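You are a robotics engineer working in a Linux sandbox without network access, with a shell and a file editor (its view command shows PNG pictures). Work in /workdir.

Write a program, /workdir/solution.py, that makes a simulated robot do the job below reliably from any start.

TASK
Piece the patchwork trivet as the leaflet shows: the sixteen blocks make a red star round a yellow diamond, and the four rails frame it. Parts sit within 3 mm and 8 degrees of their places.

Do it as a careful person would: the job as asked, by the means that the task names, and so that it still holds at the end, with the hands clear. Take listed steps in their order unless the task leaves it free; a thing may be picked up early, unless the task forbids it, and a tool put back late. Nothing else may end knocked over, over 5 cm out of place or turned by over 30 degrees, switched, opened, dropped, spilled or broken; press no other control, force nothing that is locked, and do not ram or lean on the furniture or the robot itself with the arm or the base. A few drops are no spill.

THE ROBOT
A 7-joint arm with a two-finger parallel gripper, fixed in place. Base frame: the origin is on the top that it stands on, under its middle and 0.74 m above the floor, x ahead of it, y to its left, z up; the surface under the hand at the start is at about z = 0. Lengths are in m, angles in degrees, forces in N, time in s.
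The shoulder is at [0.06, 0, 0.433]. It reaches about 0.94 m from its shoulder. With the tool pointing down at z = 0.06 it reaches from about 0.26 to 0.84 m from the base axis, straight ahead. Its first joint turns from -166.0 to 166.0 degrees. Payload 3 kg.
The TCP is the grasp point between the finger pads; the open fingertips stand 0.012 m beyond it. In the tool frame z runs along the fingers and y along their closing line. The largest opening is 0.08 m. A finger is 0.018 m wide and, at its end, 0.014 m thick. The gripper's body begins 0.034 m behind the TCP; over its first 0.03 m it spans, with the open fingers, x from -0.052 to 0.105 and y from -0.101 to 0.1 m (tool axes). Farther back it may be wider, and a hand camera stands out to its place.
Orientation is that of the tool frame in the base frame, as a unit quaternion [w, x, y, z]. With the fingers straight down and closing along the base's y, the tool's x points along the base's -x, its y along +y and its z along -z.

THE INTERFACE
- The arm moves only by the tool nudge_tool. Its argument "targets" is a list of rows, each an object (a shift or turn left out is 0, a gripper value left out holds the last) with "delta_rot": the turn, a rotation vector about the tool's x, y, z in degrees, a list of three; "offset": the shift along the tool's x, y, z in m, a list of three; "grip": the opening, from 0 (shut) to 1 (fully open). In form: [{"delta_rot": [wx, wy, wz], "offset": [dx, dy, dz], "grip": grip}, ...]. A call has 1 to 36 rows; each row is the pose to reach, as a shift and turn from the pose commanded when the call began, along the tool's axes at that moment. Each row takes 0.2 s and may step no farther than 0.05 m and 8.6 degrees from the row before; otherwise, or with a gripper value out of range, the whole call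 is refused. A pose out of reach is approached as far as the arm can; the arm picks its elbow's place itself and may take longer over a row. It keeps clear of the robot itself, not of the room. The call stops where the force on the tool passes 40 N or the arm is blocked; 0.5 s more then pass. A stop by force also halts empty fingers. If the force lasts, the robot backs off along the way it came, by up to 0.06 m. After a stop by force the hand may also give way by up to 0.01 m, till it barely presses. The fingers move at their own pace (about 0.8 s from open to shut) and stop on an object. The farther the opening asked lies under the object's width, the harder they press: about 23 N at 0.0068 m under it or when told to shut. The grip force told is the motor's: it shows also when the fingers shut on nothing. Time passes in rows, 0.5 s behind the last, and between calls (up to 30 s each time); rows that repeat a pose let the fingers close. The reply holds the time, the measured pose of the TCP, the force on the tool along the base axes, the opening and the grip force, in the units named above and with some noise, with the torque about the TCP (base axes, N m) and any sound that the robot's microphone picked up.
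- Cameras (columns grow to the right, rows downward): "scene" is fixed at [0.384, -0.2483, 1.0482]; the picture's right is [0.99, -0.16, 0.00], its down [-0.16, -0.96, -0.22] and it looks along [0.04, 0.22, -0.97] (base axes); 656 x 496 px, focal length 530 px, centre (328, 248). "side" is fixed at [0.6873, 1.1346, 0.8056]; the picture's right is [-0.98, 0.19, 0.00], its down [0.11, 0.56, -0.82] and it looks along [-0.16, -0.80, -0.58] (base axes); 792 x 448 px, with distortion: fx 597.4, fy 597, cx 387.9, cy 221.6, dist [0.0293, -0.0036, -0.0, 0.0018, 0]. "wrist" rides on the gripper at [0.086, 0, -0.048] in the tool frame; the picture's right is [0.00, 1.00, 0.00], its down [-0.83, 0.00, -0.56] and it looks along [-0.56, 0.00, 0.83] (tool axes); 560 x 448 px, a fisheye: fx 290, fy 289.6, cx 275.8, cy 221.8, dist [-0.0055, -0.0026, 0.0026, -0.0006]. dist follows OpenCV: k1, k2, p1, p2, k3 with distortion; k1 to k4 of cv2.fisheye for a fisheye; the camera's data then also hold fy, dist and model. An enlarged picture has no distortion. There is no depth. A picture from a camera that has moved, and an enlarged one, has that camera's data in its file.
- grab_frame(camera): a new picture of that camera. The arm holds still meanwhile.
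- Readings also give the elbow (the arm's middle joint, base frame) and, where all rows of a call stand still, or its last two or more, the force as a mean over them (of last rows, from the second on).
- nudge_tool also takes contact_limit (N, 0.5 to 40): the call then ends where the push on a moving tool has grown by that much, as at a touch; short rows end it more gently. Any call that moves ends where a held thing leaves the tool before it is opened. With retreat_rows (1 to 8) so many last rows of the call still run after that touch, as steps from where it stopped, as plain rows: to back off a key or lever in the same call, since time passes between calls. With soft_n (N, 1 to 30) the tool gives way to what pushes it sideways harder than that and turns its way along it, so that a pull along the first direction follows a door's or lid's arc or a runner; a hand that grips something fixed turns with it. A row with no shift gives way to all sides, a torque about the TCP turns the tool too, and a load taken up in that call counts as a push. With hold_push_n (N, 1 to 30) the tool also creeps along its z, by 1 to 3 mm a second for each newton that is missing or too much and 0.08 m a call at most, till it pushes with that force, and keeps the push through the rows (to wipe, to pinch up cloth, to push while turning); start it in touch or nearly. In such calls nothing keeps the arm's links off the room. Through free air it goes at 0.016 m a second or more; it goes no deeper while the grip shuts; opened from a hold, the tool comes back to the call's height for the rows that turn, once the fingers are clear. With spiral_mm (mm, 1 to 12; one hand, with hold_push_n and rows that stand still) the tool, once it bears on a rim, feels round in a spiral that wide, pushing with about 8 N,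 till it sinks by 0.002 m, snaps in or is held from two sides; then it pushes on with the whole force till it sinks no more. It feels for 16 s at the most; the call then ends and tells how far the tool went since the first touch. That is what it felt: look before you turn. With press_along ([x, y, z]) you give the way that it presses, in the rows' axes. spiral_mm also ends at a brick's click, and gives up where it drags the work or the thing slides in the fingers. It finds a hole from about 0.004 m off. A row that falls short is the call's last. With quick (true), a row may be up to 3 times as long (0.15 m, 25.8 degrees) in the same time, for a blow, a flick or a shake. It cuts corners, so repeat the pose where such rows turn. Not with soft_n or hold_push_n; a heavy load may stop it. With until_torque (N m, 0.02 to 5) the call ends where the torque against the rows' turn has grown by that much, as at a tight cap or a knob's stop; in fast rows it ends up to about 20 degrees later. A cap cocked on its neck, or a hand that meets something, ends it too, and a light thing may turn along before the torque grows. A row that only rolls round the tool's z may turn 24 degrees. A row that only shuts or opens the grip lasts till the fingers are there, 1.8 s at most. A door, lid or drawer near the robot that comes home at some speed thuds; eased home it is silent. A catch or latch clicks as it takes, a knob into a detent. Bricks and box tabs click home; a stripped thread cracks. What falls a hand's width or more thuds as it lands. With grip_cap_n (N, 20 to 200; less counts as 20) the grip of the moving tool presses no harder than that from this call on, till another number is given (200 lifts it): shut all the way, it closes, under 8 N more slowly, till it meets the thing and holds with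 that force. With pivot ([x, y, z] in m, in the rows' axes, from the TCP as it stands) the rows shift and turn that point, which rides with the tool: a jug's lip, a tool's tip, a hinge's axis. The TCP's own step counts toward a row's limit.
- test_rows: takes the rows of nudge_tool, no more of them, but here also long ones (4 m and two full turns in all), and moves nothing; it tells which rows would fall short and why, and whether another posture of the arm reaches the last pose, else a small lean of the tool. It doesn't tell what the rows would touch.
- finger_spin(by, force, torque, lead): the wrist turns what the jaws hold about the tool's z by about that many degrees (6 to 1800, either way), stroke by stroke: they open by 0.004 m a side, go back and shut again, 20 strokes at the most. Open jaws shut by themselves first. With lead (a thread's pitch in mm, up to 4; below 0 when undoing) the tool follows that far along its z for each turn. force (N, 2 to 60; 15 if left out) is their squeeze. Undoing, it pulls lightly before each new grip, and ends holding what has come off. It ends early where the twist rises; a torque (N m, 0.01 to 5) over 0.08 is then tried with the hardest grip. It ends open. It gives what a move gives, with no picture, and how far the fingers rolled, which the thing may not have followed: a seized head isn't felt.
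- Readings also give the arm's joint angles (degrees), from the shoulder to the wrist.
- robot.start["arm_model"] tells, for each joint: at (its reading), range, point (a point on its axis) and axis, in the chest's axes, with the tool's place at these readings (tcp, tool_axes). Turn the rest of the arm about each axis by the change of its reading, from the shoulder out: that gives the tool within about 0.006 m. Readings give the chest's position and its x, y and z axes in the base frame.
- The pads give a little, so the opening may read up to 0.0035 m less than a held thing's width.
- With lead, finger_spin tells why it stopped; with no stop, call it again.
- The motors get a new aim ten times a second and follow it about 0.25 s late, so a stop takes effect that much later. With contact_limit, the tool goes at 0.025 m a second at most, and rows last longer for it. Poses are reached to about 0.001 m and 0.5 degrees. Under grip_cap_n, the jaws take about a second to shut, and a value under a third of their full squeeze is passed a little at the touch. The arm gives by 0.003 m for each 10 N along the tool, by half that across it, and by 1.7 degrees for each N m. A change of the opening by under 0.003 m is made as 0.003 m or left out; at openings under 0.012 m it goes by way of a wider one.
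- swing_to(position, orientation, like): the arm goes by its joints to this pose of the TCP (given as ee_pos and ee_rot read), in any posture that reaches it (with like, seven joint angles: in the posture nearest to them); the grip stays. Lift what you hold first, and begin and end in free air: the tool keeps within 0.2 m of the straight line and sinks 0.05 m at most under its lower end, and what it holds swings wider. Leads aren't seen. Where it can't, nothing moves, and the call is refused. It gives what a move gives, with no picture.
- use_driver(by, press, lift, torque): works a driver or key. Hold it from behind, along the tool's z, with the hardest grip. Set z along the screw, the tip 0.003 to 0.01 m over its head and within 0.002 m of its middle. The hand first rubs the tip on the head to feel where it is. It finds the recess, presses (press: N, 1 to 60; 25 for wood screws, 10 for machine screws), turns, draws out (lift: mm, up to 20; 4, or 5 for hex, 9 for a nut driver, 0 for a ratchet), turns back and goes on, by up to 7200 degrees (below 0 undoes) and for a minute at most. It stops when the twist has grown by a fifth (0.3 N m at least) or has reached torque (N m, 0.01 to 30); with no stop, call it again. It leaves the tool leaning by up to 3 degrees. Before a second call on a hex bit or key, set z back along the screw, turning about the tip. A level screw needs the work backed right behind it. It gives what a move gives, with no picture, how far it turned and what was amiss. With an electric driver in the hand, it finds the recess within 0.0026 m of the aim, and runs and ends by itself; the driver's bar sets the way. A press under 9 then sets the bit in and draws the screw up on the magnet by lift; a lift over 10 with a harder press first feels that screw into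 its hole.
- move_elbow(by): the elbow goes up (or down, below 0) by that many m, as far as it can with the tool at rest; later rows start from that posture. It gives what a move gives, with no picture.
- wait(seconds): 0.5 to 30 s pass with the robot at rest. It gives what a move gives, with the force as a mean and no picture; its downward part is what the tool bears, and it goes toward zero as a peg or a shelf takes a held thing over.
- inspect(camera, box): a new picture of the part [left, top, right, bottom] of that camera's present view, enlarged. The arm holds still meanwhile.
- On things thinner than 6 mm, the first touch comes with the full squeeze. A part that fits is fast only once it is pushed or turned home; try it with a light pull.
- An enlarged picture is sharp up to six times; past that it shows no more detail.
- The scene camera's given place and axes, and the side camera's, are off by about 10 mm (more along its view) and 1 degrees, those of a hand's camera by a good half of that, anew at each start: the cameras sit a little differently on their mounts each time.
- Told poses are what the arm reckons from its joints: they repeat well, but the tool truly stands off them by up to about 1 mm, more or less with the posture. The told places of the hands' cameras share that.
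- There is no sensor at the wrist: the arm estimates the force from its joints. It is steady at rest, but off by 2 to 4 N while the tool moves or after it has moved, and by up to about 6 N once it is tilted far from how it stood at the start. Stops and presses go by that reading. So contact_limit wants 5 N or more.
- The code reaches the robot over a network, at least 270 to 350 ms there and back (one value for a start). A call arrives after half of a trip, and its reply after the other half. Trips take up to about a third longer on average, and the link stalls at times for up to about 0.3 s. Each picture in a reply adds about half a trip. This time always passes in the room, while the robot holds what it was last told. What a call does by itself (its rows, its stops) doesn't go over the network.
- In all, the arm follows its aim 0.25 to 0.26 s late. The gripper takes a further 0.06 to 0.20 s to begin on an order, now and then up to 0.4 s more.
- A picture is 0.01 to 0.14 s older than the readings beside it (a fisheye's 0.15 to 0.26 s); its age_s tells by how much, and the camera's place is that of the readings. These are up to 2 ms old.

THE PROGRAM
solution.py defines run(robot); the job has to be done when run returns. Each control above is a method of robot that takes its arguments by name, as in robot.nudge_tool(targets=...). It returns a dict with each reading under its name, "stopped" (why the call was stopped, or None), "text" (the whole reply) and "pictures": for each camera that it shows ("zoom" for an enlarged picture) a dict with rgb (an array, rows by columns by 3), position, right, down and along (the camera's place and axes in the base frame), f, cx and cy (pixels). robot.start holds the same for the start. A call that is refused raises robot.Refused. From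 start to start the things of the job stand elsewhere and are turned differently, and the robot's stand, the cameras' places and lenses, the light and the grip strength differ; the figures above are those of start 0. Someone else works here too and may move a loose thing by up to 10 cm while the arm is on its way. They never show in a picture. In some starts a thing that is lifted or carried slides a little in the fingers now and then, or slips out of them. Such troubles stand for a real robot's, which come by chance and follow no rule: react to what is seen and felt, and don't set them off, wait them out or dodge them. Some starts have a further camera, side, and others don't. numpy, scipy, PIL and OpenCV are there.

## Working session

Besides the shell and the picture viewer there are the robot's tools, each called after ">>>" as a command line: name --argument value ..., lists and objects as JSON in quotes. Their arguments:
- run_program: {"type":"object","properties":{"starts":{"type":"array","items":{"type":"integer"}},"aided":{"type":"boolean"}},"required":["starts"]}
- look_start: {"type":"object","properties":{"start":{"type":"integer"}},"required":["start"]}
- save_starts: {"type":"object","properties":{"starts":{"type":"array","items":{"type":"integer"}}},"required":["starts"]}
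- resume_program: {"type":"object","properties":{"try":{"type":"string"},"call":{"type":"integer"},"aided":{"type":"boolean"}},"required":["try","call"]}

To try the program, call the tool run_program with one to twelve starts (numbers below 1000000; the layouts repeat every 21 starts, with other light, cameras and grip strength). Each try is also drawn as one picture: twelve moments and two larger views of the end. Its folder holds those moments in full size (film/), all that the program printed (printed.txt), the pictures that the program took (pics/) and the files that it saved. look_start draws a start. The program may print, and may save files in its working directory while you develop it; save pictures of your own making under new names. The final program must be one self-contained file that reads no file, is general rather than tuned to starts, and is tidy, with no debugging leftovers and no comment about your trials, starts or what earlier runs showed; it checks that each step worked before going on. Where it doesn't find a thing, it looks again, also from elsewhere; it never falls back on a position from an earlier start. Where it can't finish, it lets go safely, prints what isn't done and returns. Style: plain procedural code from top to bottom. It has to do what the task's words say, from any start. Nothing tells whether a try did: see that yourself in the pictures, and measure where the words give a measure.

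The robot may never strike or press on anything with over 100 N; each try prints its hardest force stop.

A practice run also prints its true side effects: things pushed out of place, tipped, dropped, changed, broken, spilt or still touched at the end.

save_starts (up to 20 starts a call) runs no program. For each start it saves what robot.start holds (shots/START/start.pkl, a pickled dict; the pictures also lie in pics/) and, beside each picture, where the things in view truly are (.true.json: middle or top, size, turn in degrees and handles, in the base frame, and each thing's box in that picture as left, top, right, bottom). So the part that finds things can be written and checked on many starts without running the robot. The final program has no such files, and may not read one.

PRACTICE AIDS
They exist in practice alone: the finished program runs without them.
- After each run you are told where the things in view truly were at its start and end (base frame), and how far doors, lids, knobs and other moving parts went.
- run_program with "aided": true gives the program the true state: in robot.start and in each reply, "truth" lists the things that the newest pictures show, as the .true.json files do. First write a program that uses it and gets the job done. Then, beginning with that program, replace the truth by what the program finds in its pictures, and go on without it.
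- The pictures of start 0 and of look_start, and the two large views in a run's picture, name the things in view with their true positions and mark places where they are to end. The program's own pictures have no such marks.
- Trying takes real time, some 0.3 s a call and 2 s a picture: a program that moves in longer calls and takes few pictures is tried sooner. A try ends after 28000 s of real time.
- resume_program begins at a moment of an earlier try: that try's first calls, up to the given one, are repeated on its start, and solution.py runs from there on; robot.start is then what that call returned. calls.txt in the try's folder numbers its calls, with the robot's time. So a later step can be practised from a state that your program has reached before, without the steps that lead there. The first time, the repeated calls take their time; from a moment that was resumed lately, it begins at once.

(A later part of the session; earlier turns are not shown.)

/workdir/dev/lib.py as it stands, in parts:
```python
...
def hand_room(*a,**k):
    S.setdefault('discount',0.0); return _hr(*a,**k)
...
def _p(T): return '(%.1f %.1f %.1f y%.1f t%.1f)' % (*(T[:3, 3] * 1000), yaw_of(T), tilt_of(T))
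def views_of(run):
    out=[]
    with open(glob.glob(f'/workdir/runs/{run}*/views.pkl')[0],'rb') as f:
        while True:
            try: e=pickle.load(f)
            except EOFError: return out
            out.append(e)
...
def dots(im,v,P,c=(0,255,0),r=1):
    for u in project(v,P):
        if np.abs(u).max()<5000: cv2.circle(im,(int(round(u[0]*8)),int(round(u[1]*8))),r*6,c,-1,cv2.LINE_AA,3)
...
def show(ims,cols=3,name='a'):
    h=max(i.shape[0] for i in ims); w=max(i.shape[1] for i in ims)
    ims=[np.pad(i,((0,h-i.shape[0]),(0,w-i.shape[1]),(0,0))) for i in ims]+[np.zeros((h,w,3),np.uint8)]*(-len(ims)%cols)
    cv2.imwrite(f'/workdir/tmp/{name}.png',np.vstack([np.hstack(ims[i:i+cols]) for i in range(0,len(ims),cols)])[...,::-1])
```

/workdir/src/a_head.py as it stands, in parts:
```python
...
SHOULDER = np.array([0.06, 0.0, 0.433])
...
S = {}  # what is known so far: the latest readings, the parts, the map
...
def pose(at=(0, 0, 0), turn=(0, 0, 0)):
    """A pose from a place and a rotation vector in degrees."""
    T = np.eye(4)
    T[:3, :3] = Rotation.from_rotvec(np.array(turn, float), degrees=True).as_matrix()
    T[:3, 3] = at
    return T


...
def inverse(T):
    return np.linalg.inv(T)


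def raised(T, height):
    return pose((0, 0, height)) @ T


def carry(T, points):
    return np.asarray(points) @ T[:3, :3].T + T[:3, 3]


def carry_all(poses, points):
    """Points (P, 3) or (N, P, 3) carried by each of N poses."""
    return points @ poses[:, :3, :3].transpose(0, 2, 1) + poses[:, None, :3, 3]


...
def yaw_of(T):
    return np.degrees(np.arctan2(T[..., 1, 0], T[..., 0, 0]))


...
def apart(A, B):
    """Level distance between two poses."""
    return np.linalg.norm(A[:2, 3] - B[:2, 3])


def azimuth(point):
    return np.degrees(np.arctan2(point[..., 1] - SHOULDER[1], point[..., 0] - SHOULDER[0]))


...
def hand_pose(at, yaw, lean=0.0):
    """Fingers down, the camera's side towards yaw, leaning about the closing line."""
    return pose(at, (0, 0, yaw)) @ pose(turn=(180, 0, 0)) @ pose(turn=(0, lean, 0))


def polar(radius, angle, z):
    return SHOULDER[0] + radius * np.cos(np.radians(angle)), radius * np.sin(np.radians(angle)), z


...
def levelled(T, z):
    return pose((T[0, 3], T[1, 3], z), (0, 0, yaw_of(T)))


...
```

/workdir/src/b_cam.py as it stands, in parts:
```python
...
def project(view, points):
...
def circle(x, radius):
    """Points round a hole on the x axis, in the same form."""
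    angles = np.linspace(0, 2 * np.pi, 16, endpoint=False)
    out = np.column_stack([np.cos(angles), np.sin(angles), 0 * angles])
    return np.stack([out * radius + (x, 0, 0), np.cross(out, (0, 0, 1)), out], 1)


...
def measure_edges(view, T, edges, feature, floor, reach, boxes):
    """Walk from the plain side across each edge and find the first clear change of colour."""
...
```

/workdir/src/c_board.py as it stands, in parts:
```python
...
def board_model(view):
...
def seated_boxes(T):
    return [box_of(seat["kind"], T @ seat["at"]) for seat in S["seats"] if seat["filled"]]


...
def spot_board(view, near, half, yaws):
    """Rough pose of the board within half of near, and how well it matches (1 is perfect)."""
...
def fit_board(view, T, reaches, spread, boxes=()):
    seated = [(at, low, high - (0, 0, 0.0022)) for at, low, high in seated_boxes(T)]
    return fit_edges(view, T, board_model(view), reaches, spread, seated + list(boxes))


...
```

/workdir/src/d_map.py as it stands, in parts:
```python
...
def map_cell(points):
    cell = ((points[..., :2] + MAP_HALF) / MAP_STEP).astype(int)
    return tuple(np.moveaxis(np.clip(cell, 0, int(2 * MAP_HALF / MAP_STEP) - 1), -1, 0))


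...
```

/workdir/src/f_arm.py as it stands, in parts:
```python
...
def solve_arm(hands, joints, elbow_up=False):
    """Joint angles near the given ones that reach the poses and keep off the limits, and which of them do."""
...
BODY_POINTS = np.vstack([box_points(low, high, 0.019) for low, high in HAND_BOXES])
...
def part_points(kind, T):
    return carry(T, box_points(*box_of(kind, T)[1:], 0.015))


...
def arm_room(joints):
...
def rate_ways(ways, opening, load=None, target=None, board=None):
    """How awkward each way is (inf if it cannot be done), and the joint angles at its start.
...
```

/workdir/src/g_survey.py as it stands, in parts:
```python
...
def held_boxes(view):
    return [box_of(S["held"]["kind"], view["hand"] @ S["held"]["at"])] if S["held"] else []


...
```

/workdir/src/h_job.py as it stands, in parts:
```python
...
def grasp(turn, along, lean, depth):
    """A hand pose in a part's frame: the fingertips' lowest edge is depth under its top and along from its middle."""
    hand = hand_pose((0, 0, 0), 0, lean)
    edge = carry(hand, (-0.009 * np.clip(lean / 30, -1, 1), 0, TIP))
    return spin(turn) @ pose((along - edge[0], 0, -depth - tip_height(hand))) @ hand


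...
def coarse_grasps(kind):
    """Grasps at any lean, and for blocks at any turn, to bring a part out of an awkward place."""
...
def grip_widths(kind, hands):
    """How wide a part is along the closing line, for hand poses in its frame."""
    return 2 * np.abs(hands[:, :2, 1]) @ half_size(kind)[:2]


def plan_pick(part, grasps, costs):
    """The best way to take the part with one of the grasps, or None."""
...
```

```bash
cd /workdir && grep -n "STOPPED.*left the tool" -A7 runs/028*/out.txt runs/030*/out.txt | grep -E "STOPPED|search_near ->" | cut -c1-220 | sed 's/the held thing left the tool; the commanded pose is now the measured one/LEFT/' | head -120
```

```text
runs/028_start110/out.txt:44: 216|  227 STOPPED LEFT (411.2 388.0 79.6 y-122.3 t0.8) [-2.3, -0.5, 2.5]
runs/028_start110/out.txt-51- 227|  236 search_near -> ('v32', ['red(412.0 397.3 22.0 y-27.5 t0.0)'])
runs/028_start110/out.txt:135: 462|  526 STOPPED LEFT (236.8 236.9 93.8 y6.2 t0.4) [-1.5, -0.7, 1.0]
runs/028_start110/out.txt-142- 475|  537 search_near -> ('v57', ['blank(178.0 233.4 33.4 y79.0 t13.7)'])
runs/028_start110/out.txt:188: 612|  697 STOPPED stopped in row 5: LEFT (86.6 491.8 66.2 y-179.4 t0.4) [-1.4, 0.2, 1.1]
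runs/028_start110/out.txt-194- 626|  706 search_near -> ('v79', ['blue(85.4 487.5 17.5 y-87.7 t9.9)', 'blank(86.9 394.3 18.7 y0.1 t0.0)'])
runs/028_start110/out.txt:288: 942| 1074 STOPPED LEFT (365.2 540.9 83.1 y-80.8 t9.9) [-2.5, 0.8, 1.4]
runs/028_start110/out.txt-295- 953| 1082 search_near -> ('v109', ['cream(365.2 562.1 22.0 y3.5 t0.0)'])
runs/030_start116/out.txt:70: 291|  289 STOPPED LEFT (622.6 201.5 75.2 y-1.6 t0.1) [0.7, -0.7, -0.7]
runs/030_start116/out.txt-77- 304|  298 search_near -> ('v43', ['red(627.2 229.2 21.9 y-69.7 t0.0)', 'red(717.6 226.2 22.0 y-137.7 t0.0)'])
runs/030_start116/out.txt:83: 323|  322 STOPPED LEFT (617.1 197.4 79.5 y-172.7 t0.5) [0.4, -0.8, 0.9]
runs/030_start116/out.txt-90- 335|  330 search_near -> ('v47', ['red(622.8 209.4 22.0 y-77.1 t0.0)', 'red(717.6 226.2 22.0 y-137.7 t0.0)'])
runs/030_start119/out.txt:137: 478|  495 STOPPED LEFT (402.9 12.6 68.4 y-135.2 t0.3) [1.5, -0.7, 1.5]
runs/030_start119/out.txt-144- 492|  505 search_near -> ('v56', ['blue(403.8 11.3 27.2 y45.0 t9.3)'])
runs/030_start119/out.txt:168: 594|  586 STOPPED LEFT (400.5 -19.3 205.2 y179.1 t19.5) [0.0, 1.1, -1.2]
runs/030_start119/out.txt:211: 745|  712 STOPPED LEFT (413.5 7.9 68.5 y-133.3 t0.4) [-0.1, 0.4, 0.7]
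runs/030_start119/out.txt-218- 762|  722 search_near -> ('v83', ['red(441.8 42.9 34.6 y150.3 t6.1)', 'red(474.6 7.0 33.9 y-123.0 t0.0)', 'red(476.8 -54.5 33.9 y56.7 t4.4)'])
runs/030_start119/out.txt:255: 899|  845 STOPPED stopped in row 7: LEFT (439.3 349.8 45.4 y149.9 t0.2) [2.7, -0.2, 0.3]
runs/030_start119/out.txt:774:2919| 2557 STOPPED stopped in row 1: LEFT (348.1 5.2 51.2 y136.6 t0.1) [0.1, 0.0, -0.4]
runs/030_start119/out.txt:777:2920| 2559 STOPPED stopped in row 1: LEFT (348.2 5.3 53.5 y136.6 t0.2) [0.1, 0.5, -1.8]
runs/030_start119/out.txt-780-2934| 2569 search_near -> ('v302', ['red(347.1 7.1 25.4 y-133.3 t0.0)', 'blue(446.5 -23.5 29.9 y-34.3 t0.0)'])
runs/030_start119/out.txt:1375:4778| 4505 STOPPED stopped in row 5: LEFT (312.2 -421.9 64.0 y119.7 t0.3) [-0.3, -0.9, -2.0]
runs/030_start119/out.txt-1382-4789| 4514 search_near -> ('v532', ['blank(310.7 -424.3 18.1 y18.0 t7.3)'])
runs/030_start119/out.txt:1393:4823| 4553 STOPPED stopped in row 5: LEFT (308.7 -424.0 69.2 y17.6 t0.3) [0.5, -1.9, -4.1]
runs/030_start119/out.txt-1400-4834| 4563 search_near -> ('v538', ['blank(307.8 -422.3 16.8 y18.6 t0.0)'])
runs/030_start121/out.txt:51: 220|  218 STOPPED LEFT (494.0 35.0 71.5 y-32.1 t5.2) [0.2, 0.0, -0.5]
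runs/030_start121/out.txt-58- 234|  229 search_near -> ('v35', [])
runs/030_start121/out.txt:156: 554|  575 STOPPED LEFT (450.6 67.9 68.2 y-40.2 t0.0) [-0.9, -2.3, -1.5]
runs/030_start121/out.txt-163- 569|  584 search_near -> ('v67', [])
runs/030_start121/out.txt:279:1006|  978 STOPPED stopped in row 4: LEFT (274.7 -186.9 54.0 y134.8 t0.0) [-0.3, -1.2, -0.5]
runs/030_start121/out.txt-285-1018|  991 search_near -> ('v100', ['rail(260.9 -176.2 22.0 y-45.0 t0.0)'])
runs/030_start121/out.txt:349:1321| 1185 STOPPED stopped in row 6: LEFT (205.2 -280.2 59.8 y135.0 t0.3) [2.3, -0.7, -0.6]
runs/030_start121/out.txt-355-1337| 1197 search_near -> ('v119', ['rail(195.7 -264.5 22.0 y-45.1 t0.0)'])
runs/030_start122/out.txt:87: 321|  328 STOPPED LEFT (352.2 -24.7 81.1 y-11.1 t1.1) [3.6, -0.2, -0.8]
runs/030_start122/out.txt-94- 337|  342 search_near -> ('v44', ['blue(257.4 -5.1 22.0 y138.7 t0.0)'])
runs/030_start122/out.txt:167: 593|  600 STOPPED stopped in row 5: LEFT (813.7 229.9 86.3 y-110.2 t11.7) [1.8, -0.8, -1.0]
runs/030_start122/out.txt-173- 607|  609 search_near -> ('v70', ['blue(811.5 226.9 22.0 y70.4 t0.0)'])
runs/030_start122/out.txt:191: 682|  682 STOPPED LEFT (479.1 26.0 272.9 y-99.1 t0.5) [1.6, -0.2, 0.1]
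runs/030_start122/out.txt-198- 698|  691 search_near -> ('v77', ['red(480.8 25.5 39.2 y75.2 t0.0)'])
runs/030_start122/out.txt:214: 779|  751 STOPPED stopped in row 5: LEFT (401.0 248.9 67.6 y-89.9 t0.3) [1.6, -0.7, -2.8]
runs/030_start122/out.txt-220- 794|  760 search_near -> ('v84', ['red(400.6 247.7 14.3 y91.6 t0.0)'])
runs/030_start134/out.txt:39: 193|  187 STOPPED LEFT (604.8 1.1 73.5 y164.4 t0.2) [0.1, -0.7, 0.6]
runs/030_start134/out.txt-46- 206|  195 search_near -> ('v32', [])
runs/030_start134/out.txt:237: 925|  903 STOPPED LEFT (593.9 330.8 72.4 y-141.2 t0.4) [-0.2, -2.0, -0.8]
runs/030_start134/out.txt-244- 938|  912 search_near -> ('v87', ['cream(591.4 335.1 24.2 y49.0 t0.0)'])
runs/030_start134/out.txt:250: 964|  943 STOPPED LEFT (403.9 3.7 68.5 y-126.4 t0.1) [-0.3, -0.9, 2.1]
runs/030_start134/out.txt-257- 979|  955 search_near -> ('v91', ['cream(403.9 2.3 25.6 y53.6 t0.0)'])
runs/030_start134/out.txt:266:1043|  990 STOPPED stopped in row 3: LEFT (396.5 1.3 57.4 y-171.5 t15.0) [0.6, 0.1, -0.4]
runs/030_start134/out.txt-272-1058| 1001 search_near -> ('v97', ['cream(405.6 5.2 25.7 y49.9 t0.0)'])
runs/030_start134/out.txt:279:1089| 1026 STOPPED stopped in row 5: LEFT (396.9 4.6 30.8 y-174.4 t15.0) [-1.6, -1.8, 0.6]
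runs/030_start134/out.txt:320:1318| 1159 STOPPED LEFT (370.4 267.0 73.5 y-149.9 t14.8) [0.4, -0.9, 0.2]
runs/030_start134/out.txt:1203:5030| 4272 STOPPED LEFT (530.1 37.7 162.2 y-19.7 t0.3) [-2.6, 0.7, 1.6]
runs/030_start134/out.txt:1295:5281| 4512 STOPPED LEFT (455.1 175.5 106.2 y-134.9 t9.3) [-1.1, 0.4, -1.4]
runs/030_start134/out.txt-1302-5293| 4521 search_near -> ('v753', ['blank(418.5 207.6 14.1 y44.6 t0.0)', 'rail(563.0 134.5 28.4 y-46.0 t0.0)'])
runs/030_start134/out.txt:1333:5389| 4636 STOPPED LEFT (393.8 256.8 109.2 y-4.2 t41.2) [-2.5, 0.9, 0.2]
runs/030_start138/out.txt:186: 686|  683 STOPPED stopped in row 5: LEFT (688.8 301.1 81.9 y-134.8 t0.1) [0.5, 1.7, -1.0]
runs/030_start138/out.txt-192- 700|  692 search_near -> ('v67', ['red(688.1 301.2 22.0 y-46.9 t0.0)'])
runs/030_start138/out.txt:268:1050|  970 STOPPED stopped in row 4: LEFT (190.8 -264.7 54.2 y-48.2 t0.2) [0.7, 2.0, -1.3]
runs/030_start138/out.txt-274-1062|  982 search_near -> ('v89', ['rail(171.9 -234.5 21.6 y-46.2 t0.0)'])
```

```bash
cd /workdir && sed -n 39,62p runs/030_start134/out.txt | cut -c1-170; echo; sed -n 51,72p runs/030_start121/out.txt | cut -c1-170; echo; sed -n 156,176p runs/030_start121/out.txt | cut -c1-170; echo;  sed -n 1295,1345p runs/030_start134/out.txt | cut -c1-170
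```

```text
 193|  187 STOPPED the held thing left the tool; the commanded pose is now the measured one (604.8 1.1 73.5 y164.4 t0.2) [0.1, -0.7, 0.6]
 193|  187 swing raised RuntimeError('the held thing left the tool; the commanded pose is now the measured one')
 193|  187 travel failed the held thing left the tool; the commanded pose is now the measured one (542.5 -42.0 67.9 y-36.2 t0.0) [  -5.   36.   -0.  135.    0.    9. -149
 193|  187 lower_onto_seat raised RuntimeError('the held thing left the tool; the commanded pose is now the measured one')
 193|  187 recover (604.8 1.1 73.5 y164.4 t0.2)
 194|  188 search_near (('red',), array([604.8,   1.2,  73.4]))
 206|  195 tumbled_block -> (636.1 -11.4 24.5 y-18.7 t18.4)
 206|  195 search_near -> ('v32', [])
 206|  195 find_board_again 
 213|  205 board_is_there -> (True, 'v34', '(500.6 17.4 11.7 y-126.4 t0.0)')
 213|  205 find_board_again -> (500.6 17.4 11.7 y-126.4 t0.0)
 213|  205 move_out ('tumbled', '(636.1 -11.4 24.5 y-18.7 t18.4)')
 214|  205 pick ('tumbled', '(636.1 -11.4 24.5 y-18.7 t18.4)')
 232|  226 grip_gently -> (True, 0.0626)
 232|  226 close_on -> (True, '(636.1 -11.4 24.5 y-18.7 t18.4)')
 234|  228 pick -> (True, 0.0626, '(635.0 -10.7 85.6 y-60.6 t32.8)', '(-2.1 0.0 6.3 r[19.6 47.3 42. ])')
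 234|  228 set_aside (635.0 -10.7 85.6 y-60.6 t32.8)
 246|  242 search_near (('tumbled',), array([425.4, 267.9,  16.3]))
 257|  250 tumbled_block -> (424.8 266.6 15.7 y-90.6 t8.3)
 257|  250 search_near -> ('v37', ['red(424.5 267.8 14.3 y-91.4 t0.0)'])
 257|  250 set_aside -> ('(421.8 269.8 208.0 y150.1 t19.8)', 'red', '(424.5 267.8 14.3 y-91.4 t0.0)')
 257|  250 pick ('red', '(424.5 267.8 14.3 y-91.4 t0.0)')
 263|  258 look_at_part -> (True, 'v38', '(425.0 267.6 14.6 y-91.3 t0.0)', '0.11')
 271|  270 grip_gently -> (True, 0.0441)

 220|  218 STOPPED the held thing left the tool; the commanded pose is now the measured one (494.0 35.0 71.5 y-32.1 t5.2) [0.2, 0.0, -0.5]
 220|  218 swing raised RuntimeError('the held thing left the tool; the commanded pose is now the measured one')
 220|  218 travel failed the held thing left the tool; the commanded pose is now the measured one (456.1 -61.3 68.4 y-43.3 t0.0) [  -9.   31.   -0.  149.   -0.   -1. -146
 220|  218 lower_onto_seat raised RuntimeError('the held thing left the tool; the commanded pose is now the measured one')
 220|  218 recover (494.0 35.0 71.5 y-32.1 t5.2)
 222|  219 search_near (('cream',), array([493.7,  38.9,  71.4]))
 234|  229 tumbled_block -> (493.0 46.0 30.7 y129.4 t12.8)
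 234|  229 search_near -> ('v35', [])
 234|  229 find_board_again 
 240|  238 board_is_there -> (True, 'v37', '(453.3 35.8 11.6 y-133.6 t0.0)')
 240|  238 find_board_again -> (453.3 35.8 11.6 y-133.6 t0.0)
 240|  238 move_out ('tumbled', '(493.0 46.0 30.7 y129.4 t12.8)')
 242|  238 pick ('tumbled', '(493.0 46.0 30.7 y129.4 t12.8)')
 253|  254 grip_gently -> (True, 0.0437)
 253|  254 close_on -> (True, '(493.0 46.0 30.7 y129.4 t12.8)')
 255|  255 pick -> (True, 0.0437, '(483.6 38.5 95.9 y-140.5 t1.3)', '(-10.8 0.0 10.1 r[  9.4  -9.4 -89.6])')
 255|  255 set_aside (483.6 38.5 95.9 y-140.5 t1.3)
 267|  268 search_near (('tumbled',), array([403.9, 260.5,  15.7]))
 278|  278 tumbled_block -> (403.8 259.9 16.9 y-150.5 t8.0)
 278|  278 search_near -> ('v40', ['cream(404.2 259.5 17.8 y29.7 t0.0)'])
 278|  278 set_aside -> ('(400.2 262.2 208.6 y149.7 t19.9)', 'cream', '(404.2 259.5 17.8 y29.7 t0.0)')
 278|  278 pick ('cream', '(404.2 259.5 17.8 y29.7 t0.0)')

 554|  575 STOPPED the held thing left the tool; the commanded pose is now the measured one (450.6 67.9 68.2 y-40.2 t0.0) [-0.9, -2.3, -1.5]
 554|  575 swing raised RuntimeError('the held thing left the tool; the commanded pose is now the measured one')
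 554|  575 travel failed the held thing left the tool; the commanded pose is now the measured one (452.0 68.6 68.2 y-43.4 t0.0) [  10.   31.   -0.  150.   -0.   -1. -127.
 554|  575 lower_onto_seat raised RuntimeError('the held thing left the tool; the commanded pose is now the measured one')
 554|  575 recover (450.6 67.9 68.2 y-40.2 t0.0)
 555|  576 search_near (('blue',), array([450.5,  67.8,  68.2]))
 569|  584 tumbled_block -> (445.9 59.3 31.5 y136.7 t16.1)
 569|  584 search_near -> ('v67', [])
 569|  584 find_board_again 
 576|  593 board_is_there -> (True, 'v69', '(453.1 35.5 11.6 y-133.6 t0.0)')
 576|  593 find_board_again -> (453.1 35.5 11.6 y-133.6 t0.0)
 576|  593 move_out ('tumbled', '(445.9 59.3 31.5 y136.7 t16.1)')
 577|  593 pick ('tumbled', '(445.9 59.3 31.5 y136.7 t16.1)')
 592|  609 grip_gently -> (True, 0.0437)
 592|  609 close_on -> (True, '(445.9 59.3 31.5 y136.7 t16.1)')
 595|  611 pick -> (True, 0.0437, '(453.1 66.5 97.4 y-133.5 t2.2)', '(10.2 -0.0 10.4 r[-11.8  11.8 -89.4])')
 595|  611 set_aside (453.1 66.5 97.4 y-133.5 t2.2)
 609|  624 search_near (('tumbled',), array([403.5, 260.9,  17.6]))
 622|  631 tumbled_block -> (402.7 260.0 16.3 y30.4 t7.1)
 622|  631 search_near -> ('v72', ['blue(403.4 258.6 22.0 y30.3 t0.0)'])
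 622|  631 set_aside -> ('(399.9 262.8 208.4 y150.1 t20.0)', 'blue', '(403.4 258.6 22.0 y30.3 t0.0)')

5281| 4512 STOPPED the held thing left the tool; the commanded pose is now the measured one (455.1 175.5 106.2 y-134.9 t9.3) [-1.1, 0.4, -1.4]
5281| 4512 swing raised RuntimeError('the held thing left the tool; the commanded pose is now the measured one')
5281| 4512 travel failed the held thing left the tool; the commanded pose is now the measured one (417.0 232.3 79.3 y-150.1 t0.9) [ 33.  30.  -0. 146.  -0.   5.   3.]
5281| 4512 set_aside raised RuntimeError('the held thing left the tool; the commanded pose is now the measured one')
5281| 4512 recover (455.1 175.5 106.2 y-134.9 t9.3)
5282| 4513 search_near (('red',), array([457.7, 172.5, 106.7]))
5293| 4521 tumbled_block -> (418.3 207.2 14.4 y44.3 t4.5)
5293| 4521 search_near -> ('v753', ['blank(418.5 207.6 14.1 y44.6 t0.0)', 'rail(563.0 134.5 28.4 y-46.0 t0.0)'])
5293| 4521 find_board_again 
5300| 4531 board_is_there -> (True, 'v755', '(491.2 56.8 11.7 y-137.5 t0.0)')
5300| 4531 find_board_again -> (491.2 56.8 11.7 y-137.5 t0.0)
5300| 4531 move_out ('rail', '(563.0 134.5 28.4 y-46.0 t0.0)')
5301| 4531 move_out ('blank', '(418.5 207.6 14.1 y44.6 t0.0)')
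5302| 4531 pick ('blank', '(418.5 207.6 14.1 y44.6 t0.0)')
5307| 4538 look_at_part -> (True, 'v756', '(417.2 209.6 11.2 y44.4 t0.0)', '0.11')
5319| 4555 grip_gently -> (True, 0.0441)
5319| 4555 close_on -> (True, '(418.8 207.6 14.5 y44.4 t0.0)')
5321| 4557 pick -> (True, 0.0441, '(416.9 209.2 71.8 y-45.6 t0.2)', '(0.0 0.0 6.3 r[-0.  0. 90.])')
5321| 4557 set_aside (416.9 209.2 71.8 y-45.6 t0.2)
5331| 4570 search_near (('blank',), array([416.2, 232.1,  14.2]))
5343| 4580 tumbled_block -> (416.3 232.3 14.0 y-119.8 t1.6)
5343| 4580 search_near -> ('v759', ['blank(415.9 232.6 13.3 y60.7 t3.9)'])
5343| 4580 set_aside -> ('(412.0 230.1 208.9 y-150.0 t20.1)', 'blank', '(415.9 232.6 13.3 y60.7 t3.9)')
5343| 4580 find_board_again 
5350| 4589 board_is_there -> (True, 'v761', '(491.2 56.9 11.7 y-137.5 t0.0)')
5350| 4589 find_board_again -> (491.2 56.9 11.7 y-137.5 t0.0)
5350| 4589 move_out ('rail', '(563.0 134.5 28.4 y-46.0 t0.0)')
5351| 4589 move_out ('blank', '(415.9 232.6 13.3 y60.7 t3.9)')
5351| 4589 pick ('blank', '(415.9 232.6 13.3 y60.7 t3.9)')
5358| 4598 look_at_part -> (False, 'v762', '(415.9 232.6 13.3 y60.7 t3.9)', '0.21')
5360| 4601 look_at_part -> (True, 'v763', '(416.0 232.9 12.0 y59.7 t0.0)', '0.18')
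5367| 4610 look_at_part -> (False, 'v764', '(416.0 232.9 12.0 y59.7 t0.0)', '0.18')
5369| 4612 look_at_part -> (True, 'v765', '(416.3 231.6 15.8 y59.8 t0.0)', '0.17')
5378| 4627 grip_gently -> (True, 0.0444)
5378| 4627 close_on -> (True, '(416.4 231.6 14.3 y59.8 t0.0)')
5380| 4629 pick -> (True, 0.0444, '(422.8 242.6 76.2 y-120.7 t49.9)', '(4.5 0.0 13.9 r[ -76.1    0.  -163.1])')
5380| 4629 turn_over 
5383| 4629 swing raised Refused('it found no way there; nothing moved')
5389| 4636 STOPPED the held thing left the tool; the commanded pose is now the measured one (393.8 256.8 109.2 y-4.2 t41.2) [-2.5, 0.9, 0.2]
5389| 4636 swing raised RuntimeError('the held thing left the tool; the commanded pose is now the measured one')
5389| 4636 travel failed the held thing left the tool; the commanded pose is now the measured one (310.2 267.3 92.2 y120.0 t38.0) [  58.   28.   -1.  142.  -53.   43. -19
5389| 4636 turn_over raised RuntimeError('the held thing left the tool; the commanded pose is now the measured one')
5389| 4636 move_out raised RuntimeError('the held thing left the tool; the commanded pose is now the measured one')
5389| 4636 fetch raised RuntimeError('the held thing left the tool; the commanded pose is now the measured one')
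5389| 4636 recover (393.8 256.8 109.2 y-4.2 t41.2)
5390| 4638 search_near (('blank',), array([393.8, 256.8, 109.2]))
5402| 4647 tumbled_block -> (318.2 139.0 15.8 y33.6 t1.1)
5402| 4647 search_near -> ('v768', [])
5402| 4647 find_board_again 
5409| 4657 board_is_there -> (True, 'v770', '(490.9 56.8 11.7 y-137.4 t0.0)')
5409| 4657 find_board_again -> (490.9 56.8 11.7 y-137.4 t0.0)
```

```bash
cd /workdir && cat > dev/t64.py <<'EOF'
exec(open('/workdir/dev/lib.py').read())
S.update(pickle.load(open(sys.argv[1],'rb')))
x,y=float(sys.argv[2])/1000,float(sys.argv[3])/1000
part=min(S['parts'],key=lambda p:apart(p['at'],pose((x,y,0))))
S['parts']=[part]
print(part['kind'],_p(part['at']))
G,C=coarse_grasps(part['kind']); at=levelled(part['at'],part['at'][2,3]); H=at@G; W=grip_widths(part['kind'],G)+.006
load=carry_all(inverse(G), part_points(part['kind'], np.eye(4)))
for disc in (0,.008):
  S['discount']=disc
  a,J=rate_ways(H[:,None],W,None,part); ok=np.isfinite(a); print('final',ok.sum())
  outward = pose(np.array(polar(0.06, azimuth(at[:3, 3]), 0.038)) - (SHOULDER[0], 0, 0))
  for name,hh,t in (('final',H,True),('low',raised(H,.022),True),('up',raised(H,.055),False),('out',outward@H,False),('back',raised(H,.025)@pose((0,0,-.05)),False)):
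    b,f=hand_room(hh[ok],W[ok],load[ok],t,part); b0,_=hand_room(hh[ok],W[ok],None,t,part)
    j,good=solve_arm(hh[ok],J[ok])
    print(name,'body+load',(b>0).sum(),'%.1f'%(b.max()*1000),'body',(b0>0).sum(),'fing',(f>0).sum(),'reach',good.sum(),'jump',(np.abs(j-J[ok]).max(1)<30).sum(),'arm',(arm_room(j)>0).sum())
print(plan_pick(part,G,C) is not None)
EOF
python3 dev/t64.py runs/030_start116/S.pkl 745 353
```

```text
red (746.1 355.6 21.0 y-69.7 t0.0)
final 34
final body+load 0 -4.8 body 34 fing 34 reach 34 jump 34 arm 34
low body+load 0 -3.8 body 34 fing 34 reach 34 jump 34 arm 34
up body+load 0 -1.3 body 34 fing 34 reach 34 jump 34 arm 34
out body+load 0 -22.5 body 4 fing 0 reach 32 jump 30 arm 34
back body+load 34 17.1 body 34 fing 34 reach 24 jump 34 arm 34
final 34
final body+load 0 -4.8 body 34 fing 34 reach 34 jump 34 arm 34
low body+load 0 -3.8 body 34 fing 34 reach 34 jump 34 arm 34
up body+load 0 -1.3 body 34 fing 34 reach 34 jump 34 arm 34
out body+load 0 -22.5 body 16 fing 0 reach 32 jump 30 arm 34
back body+load 34 17.1 body 34 fing 34 reach 24 jump 34 arm 34
False
```

```bash
cd /workdir && cat > dev/t65.py <<'EOF'
exec(open('/workdir/dev/lib.py').read())
for lean in (40,45,48,50,55):
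    H=pose((0,0,.014))@grasp(0,-.01,lean,.009)
    P=carry(H,BODY_POINTS); k=P[:,2].argmin()
    print(lean,'body low %.1f'%(P[:,2].min()*1000),BODY_POINTS[k]*1000, P[k]*1000)
for lean in (-30,-34,-38,-43):
    H=hand_pose((0,0,.035),0,lean)
    P=carry(H,BODY_POINTS); k=P[:,2].argmin()
    print(lean,'body low %.1f'%(P[:,2].min()*1000),BODY_POINTS[k]*1000)
S.update(pickle.load(open('/workdir/runs/030_start119/Send.pkl','rb')))
print([ (p['kind'],_p(p['at'])) for p in S['parts']])
im=np.dstack([np.clip(S['heights']/.02*255,0,255),S['floor']/.008*120,(S['heights']==-1)*255]).astype(np.uint8)
u=map_cell(np.array([.313,-.424,0])); cv2.circle(im,(int(u[1]),int(u[0])),5,(255,255,255),1)
show([cv2.resize(im[150:450,80:400][::-1,::-1].copy(),None,fx=3,fy=3,interpolation=cv2.INTER_NEAREST)],1)
EOF
python3 dev/t65.py; grep -n "move_out ('blank" -A1 runs/030_start119/out.txt | head -30 | cut -c1-150; sed -n 160,215p runs/030_start119/out.txt | cut -c1-170
```

```text
40 body low 20.4 [-53. -25. -45.] [-80.3  25.   20.4]
45 body low 14.2 [-53. -25. -45.] [-81.4  25.   14.2]
48 body low 10.4 [-53. -25. -45.] [-81.8  25.   10.4]
50 body low 7.9 [-53. -25. -45.] [-81.9  25.    7.9]
55 body low 1.7 [-53. -25. -45.] [-81.9  25.    1.7]
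-30 body low 21.7 [108. -15. -47.]
-34 body low 13.6 [108. -15. -47.]
-38 body low 5.5 [108. -15. -47.]
-43 body low -4.3 [108. -15. -47.]
[('rail', '(100.9 -310.0 21.5 y-44.8 t0.0)'), ('rail', '(136.9 -273.5 21.3 y-44.7 t0.0)'), ('rail', '(172.9 -237.4 21.7 y-44.9 t0.0)'), ('rail', '(208.6 -201.1 21.5 y-44.9 t0.0)'), ('blue', '(446.5 -23.5 29.9 y-34.3 t0.0)'), ('blank', '(313.4 -425.8 16.4 y28.9 t7.2)')]
351:1138| 1057 move_out ('blank', '(291.0 -106.4 9.4 y46.3 t0.0)')
352-1140| 1057 pick ('blank', '(291.0 -106.4 9.4 y46.3 t0.0)')
--
367:1199| 1117 move_out ('blank', '(310.1 -422.3 18.8 y29.8 t0.0)')
368-1199| 1117 pick ('blank', '(310.1 -422.3 18.8 y29.8 t0.0)')
--
377:1229| 1140 move_out ('blank', '(311.8 -423.5 11.3 y30.1 t0.0)')
378-1231| 1140 pick ('blank', '(311.8 -423.5 11.3 y30.1 t0.0)')
--
393:1331| 1200 move_out ('blank', '(311.3 -424.8 17.7 y29.9 t0.0)')
394-1333| 1200 pick ('blank', '(311.3 -424.8 17.7 y29.9 t0.0)')
--
409:1415| 1261 move_out ('blank', '(313.9 -424.5 16.4 y28.9 t7.3)')
410-1415| 1261 pick ('blank', '(313.9 -424.5 16.4 y28.9 t7.3)')
--
419:1443| 1284 move_out ('blank', '(314.8 -424.2 11.6 y29.9 t0.0)')
420-1445| 1284 pick ('blank', '(314.8 -424.2 11.6 y29.9 t0.0)')
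--
435:1525| 1346 move_out ('blank', '(314.4 -424.2 15.4 y29.9 t0.0)')
436-1528| 1346 pick ('blank', '(314.4 -424.2 15.4 y29.9 t0.0)')
--
451:1608| 1408 move_out ('blank', '(314.8 -424.4 15.0 y30.1 t0.0)')
452-1610| 1408 pick ('blank', '(314.8 -424.4 15.0 y30.1 t0.0)')
--
467:1689| 1471 move_out ('blank', '(314.1 -424.1 14.9 y29.7 t0.0)')
468-1690| 1471 pick ('blank', '(314.1 -424.1 14.9 y29.7 t0.0)')
--
483:1764| 1531 move_out ('blank', '(315.1 -425.1 15.2 y29.6 t0.0)')
484-1766| 1531 pick ('blank', '(315.1 -425.1 15.2 y29.6 t0.0)')
--
 574|  565 look_at_part -> (True, 'v63', '(336.5 180.2 14.7 y113.2 t0.0)', '0.14')
 583|  579 grip_gently -> (True, 0.0437)
 583|  579 close_on -> (True, '(336.5 180.2 14.7 y113.2 t0.0)')
 585|  580 pick -> (True, 0.0437, '(336.2 180.3 76.5 y-156.5 t0.2)', '(-0.2 0.0 6.5 r[ -0.   0. -90.])')
 587|  582 measure_grip (-0.2 0.0 6.5 r[ -0.   0. -90.])
 589|  582 measure_grip -> (True, 'v64', '(0.0 -0.2 6.5 r[ -0.1   0.2 -89.9])')
 591|  582 board_is_there -> (False, 'v65', '(403.3 -19.9 11.4 y-135.0 t0.0)')
 591|  582 find_board_again 
 594|  586 STOPPED the held thing left the tool; the commanded pose is now the measured one (400.5 -19.3 205.2 y179.1 t19.5) [0.0, 1.1, -1.2]
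 594|  586 swing raised RuntimeError('the held thing left the tool; the commanded pose is now the measured one')
 594|  586 travel failed the held thing left the tool; the commanded pose is now the measured one (399.0 -19.9 208.4 y180.0 t20.0) [ -3.   2.  -0. 154.  -1.  45.  -2.]
 599|  590 board_is_there -> (True, 'v67', '(413.5 -24.5 11.4 y-133.1 t0.0)')
 599|  590 find_board_again -> (413.5 -24.5 11.4 y-133.1 t0.0)
 600|  593 measure_grip (0.0 -0.2 6.5 r[ -0.1   0.2 -89.9])
 603|  593 measure_grip -> (False, 'v68', '(0.0 -0.2 6.5 r[ -0.1   0.2 -89.9])')
 603|  593 lower_onto_seat -> (False, '(413.1 7.9 68.4 y136.7 t0.3)', '(0.2 -0.5 36.5 y-0.0 t0.1)')
 603|  593 set_aside (413.1 7.9 68.4 y136.7 t0.3)
 611|  604 set_aside raised RuntimeError('the part could not be set down')
 611|  604 recover (338.3 200.5 12.4 y-150.1 t0.0)
 614|  607 search_near (('blue',), array([338.1, 200.3,  62.5]))
 627|  616 tumbled_block -> False
 627|  616 search_near -> ('v71', [])
 628|  616 pick ('blue', '(228.0 -127.8 22.6 y138.1 t0.0)')
 635|  626 look_at_part -> (False, 'v72', '(228.0 -127.8 22.6 y138.1 t0.0)', '0.16')
 638|  628 look_at_part -> (True, 'v73', '(230.7 -128.3 23.3 y138.2 t0.0)', '0.18')
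 650|  643 grip_gently -> (True, 0.0437)
 650|  643 close_on -> (True, '(229.8 -127.5 22.6 y138.2 t0.0)')
 652|  646 pick -> (True, 0.0437, '(278.6 -164.1 67.9 y-41.9 t0.3)', '(-0.0 0.0 6.7 r[  -0.    0. -180.])')
 655|  648 swing raised Refused('it found no way there; nothing moved')
 665|  656 measure_grip (-0.0 0.0 6.7 r[  -0.    0. -180.])
 666|  656 measure_grip -> (True, 'v74', '(0.2 -0.3 6.7 r[ -0.1   0.1 179.8])')
 668|  656 board_is_there -> (True, 'v75', '(413.7 -24.6 11.4 y-133.3 t0.0)')
 673|  660 MISS (412.3 8.7 38.3 y-133.0 t0.1) (412.3 8.6 46.3 y-133.0 t0.1) [1.4, -0.3, 2.1]
 675|  662 measure_grip (0.2 -0.3 6.7 r[ -0.1   0.1 179.8])
 677|  662 measure_grip -> (True, 'v76', '(0.3 -0.3 6.7 r[  0.3   0.2 179.8])')
 679|  662 board_is_there -> (True, 'v77', '(413.5 -24.7 11.4 y-133.3 t0.0)')
 681|  664 sink_swaying (np.float64(38.3), 0.0015)
 689|  669 sink_swaying -> ('MISS', '(412.8 8.3 46.3 y-132.9 t0.1)', [-1.0, 1.2, 0.2])
 692|  670 measure_grip (0.3 -0.3 6.7 r[  0.3   0.2 179.8])
 694|  670 measure_grip -> (True, 'v78', '(0.2 -0.3 6.7 r[  0.5   0.3 179.8])')
 696|  670 board_is_there -> (True, 'v79', '(413.8 -24.6 11.4 y-133.3 t0.0)')
 698|  674 sink_swaying (np.float64(38.3), 0.0015)
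 708|  679 sink_swaying -> ('MISS', '(413.5 7.6 46.3 y-132.9 t0.1)', [0.6, 0.1, 1.0])
 710|  680 lower_onto_seat -> (False, '(412.5 7.7 67.1 y-133.5 t0.1)', '(-0.7 -0.2 34.9 y-0.3 t0.4)')
 710|  680 set_aside (412.5 7.7 67.1 y-133.5 t0.1)
 724|  692 set_aside -> ('(338.5 200.2 76.6 y-120.0 t0.2)', 'blue', '(339.1 200.1 14.2 y59.8 t0.0)')
 725|  692 pick ('blue', '(339.1 200.1 14.2 y59.8 t0.0)')
 728|  694 look_at_part -> (True, 'v80', '(338.9 199.8 15.4 y60.0 t0.0)', '0.15')
 740|  707 grip_gently -> (True, 0.0437)
 740|  707 close_on -> (True, '(339.4 200.5 14.3 y60.0 t0.0)')
 742|  709 pick -> (True, 0.0437, '(338.4 199.1 76.9 y-120.0 t0.2)', '(0.5 0.0 6.9 r[   0.    0. -180.])')
 745|  712 STOPPED the held thing left the tool; the commanded pose is now the measured one (413.5 7.9 68.5 y-133.3 t0.4) [-0.1, 0.4, 0.7]
 745|  712 swing raised RuntimeError('the held thing left the tool; the commanded pose is now the measured one')
 745|  712 travel failed the held thing left the tool; the commanded pose is now the measured one (413.2 8.2 68.3 y-133.3 t0.0) [  1.  30.   0. 157.  -0.  -7. -45.]
 745|  712 lower_onto_seat raised RuntimeError('the held thing left the tool; the commanded pose is now the measured one')
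 745|  712 recover (413.5 7.9 68.5 y-133.3 t0.4)
```

View /workdir/tmp/a.png

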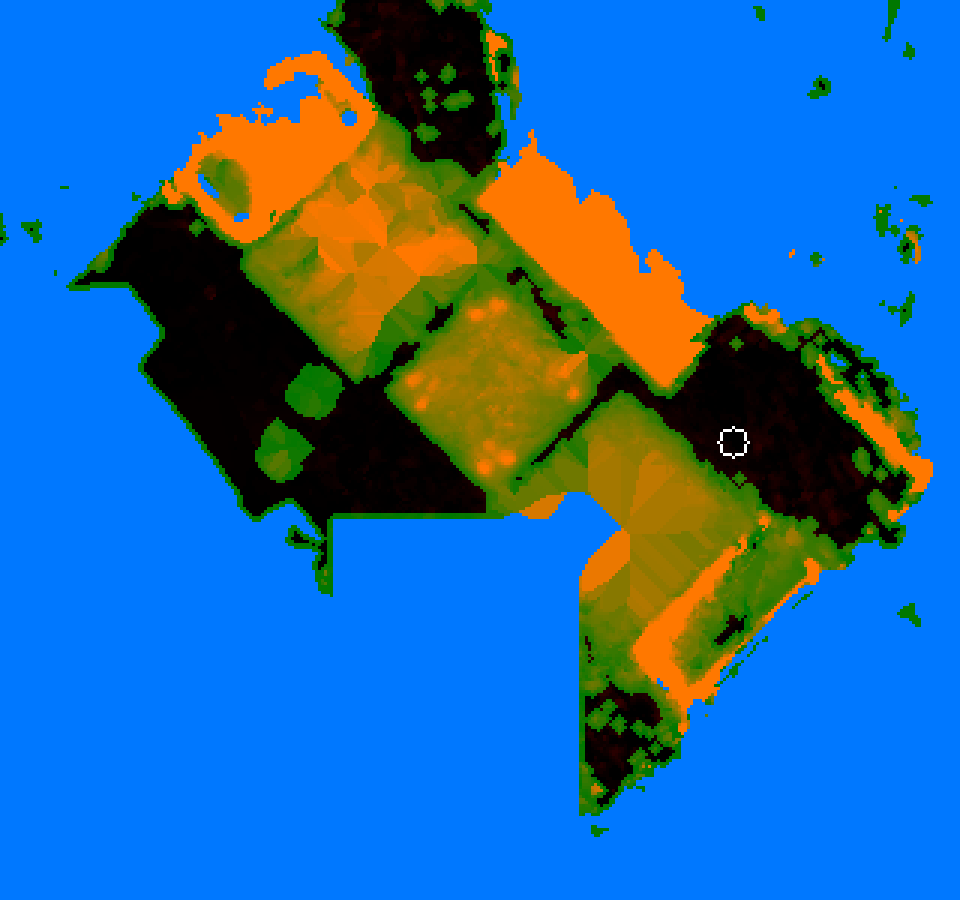

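```bash
cd /workdir && cat > dev/t66.py <<'EOF'
exec(open('/workdir/dev/lib.py').read())
run=sys.argv[1]; E=views_of(run); S.update(pickle.load(open(glob.glob(f'/workdir/runs/{run}*/S.pkl')[0],'rb')))
ims=[]
for n in map(int,sys.argv[2:]):
    v=load(E[n]); B=S['board']
    T,share=fit_board(v,B,(0.003,0.0015),(0.0008,0.0008,0.0007,0.1,0.1,0.25),held_boxes(v))
    b,score=spot_board(v,B[:3,3],.13,yaw_of(B)+np.arange(-45,46,3))
    b2,s2=fit_board(v,b,(0.007,0.004,0.002,0.0015),(0.006,0.006,0.0006,0.1,0.1,3),held_boxes(v))
    print(n,E[n]['by'],'share %.2f'%share,_p(T),'spot %.2f'%score,_p(b),'%.2f'%s2,_p(b2))
    im=v['rgb'].copy()
    seated=[(at,low,high-(0,0,.0022)) for at,low,high in seated_boxes(T)]+held_boxes(v)
    for e,f,floor in board_model(v)(T):
        seen,found,goal,normal=measure_edges(v,T,e,f,floor,.0015,seated)
        P=carry(T,e[:,0]); err=np.abs(((project(v,P)-goal)*normal).sum(1)); ok=seen&found&(err<1.25)
        print('   ',seen.sum(),ok.sum())
        dots(im,v,P[ok],(0,255,0),2); dots(im,v,P[seen&~ok],(255,0,255),2)
    ims.append(cv2.resize(im,(600,int(600*im.shape[0]/im.shape[1]))))
show(ims)
EOF
python3 dev/t66.py 030_start134 133 136 137 138 139 147
```

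```text
133 view_from_above share 0.65 (490.2 56.4 11.4 y-137.2 t0.0) spot 0.38 (489.9 56.8 11.7 y-137.0 t0.0) 0.65 (490.2 56.4 11.4 y-137.2 t0.0)
    154 128
    120 50
136 lower_onto_seat share 0.44 (490.1 56.5 12.0 y-137.1 t0.0) spot 0.17 (490.2 56.4 11.7 y-137.2 t0.0) 0.44 (490.1 56.7 11.9 y-137.1 t0.0)
    9 1
    94 44
137 view_from_above share 0.81 (490.4 56.8 11.4 y-137.1 t0.0) spot 0.20 (490.2 56.4 11.7 y-137.2 t0.0) 0.81 (490.4 56.9 11.4 y-137.1 t0.0)
    102 91
    52 34
138 view_from_above share 0.75 (489.8 56.6 11.5 y-137.2 t0.0) spot 0.14 (490.2 56.4 11.7 y-137.2 t0.0) 0.75 (489.8 56.6 11.5 y-137.3 t0.0)
    106 87
    34 17
139 view_from_above share 0.88 (490.1 56.8 11.5 y-137.0 t0.0) spot 0.19 (490.2 56.4 11.7 y-137.2 t0.0) 0.88 (490.1 56.8 11.5 y-137.0 t0.0)
    103 89
    34 30
147 view_from_above share 0.67 (490.0 56.9 11.6 y-137.2 t0.0) spot 0.37 (490.1 56.7 11.7 y-137.1 t0.0) 0.67 (490.0 56.9 11.6 y-137.2 t0.0)
    139 123
    118 50
```

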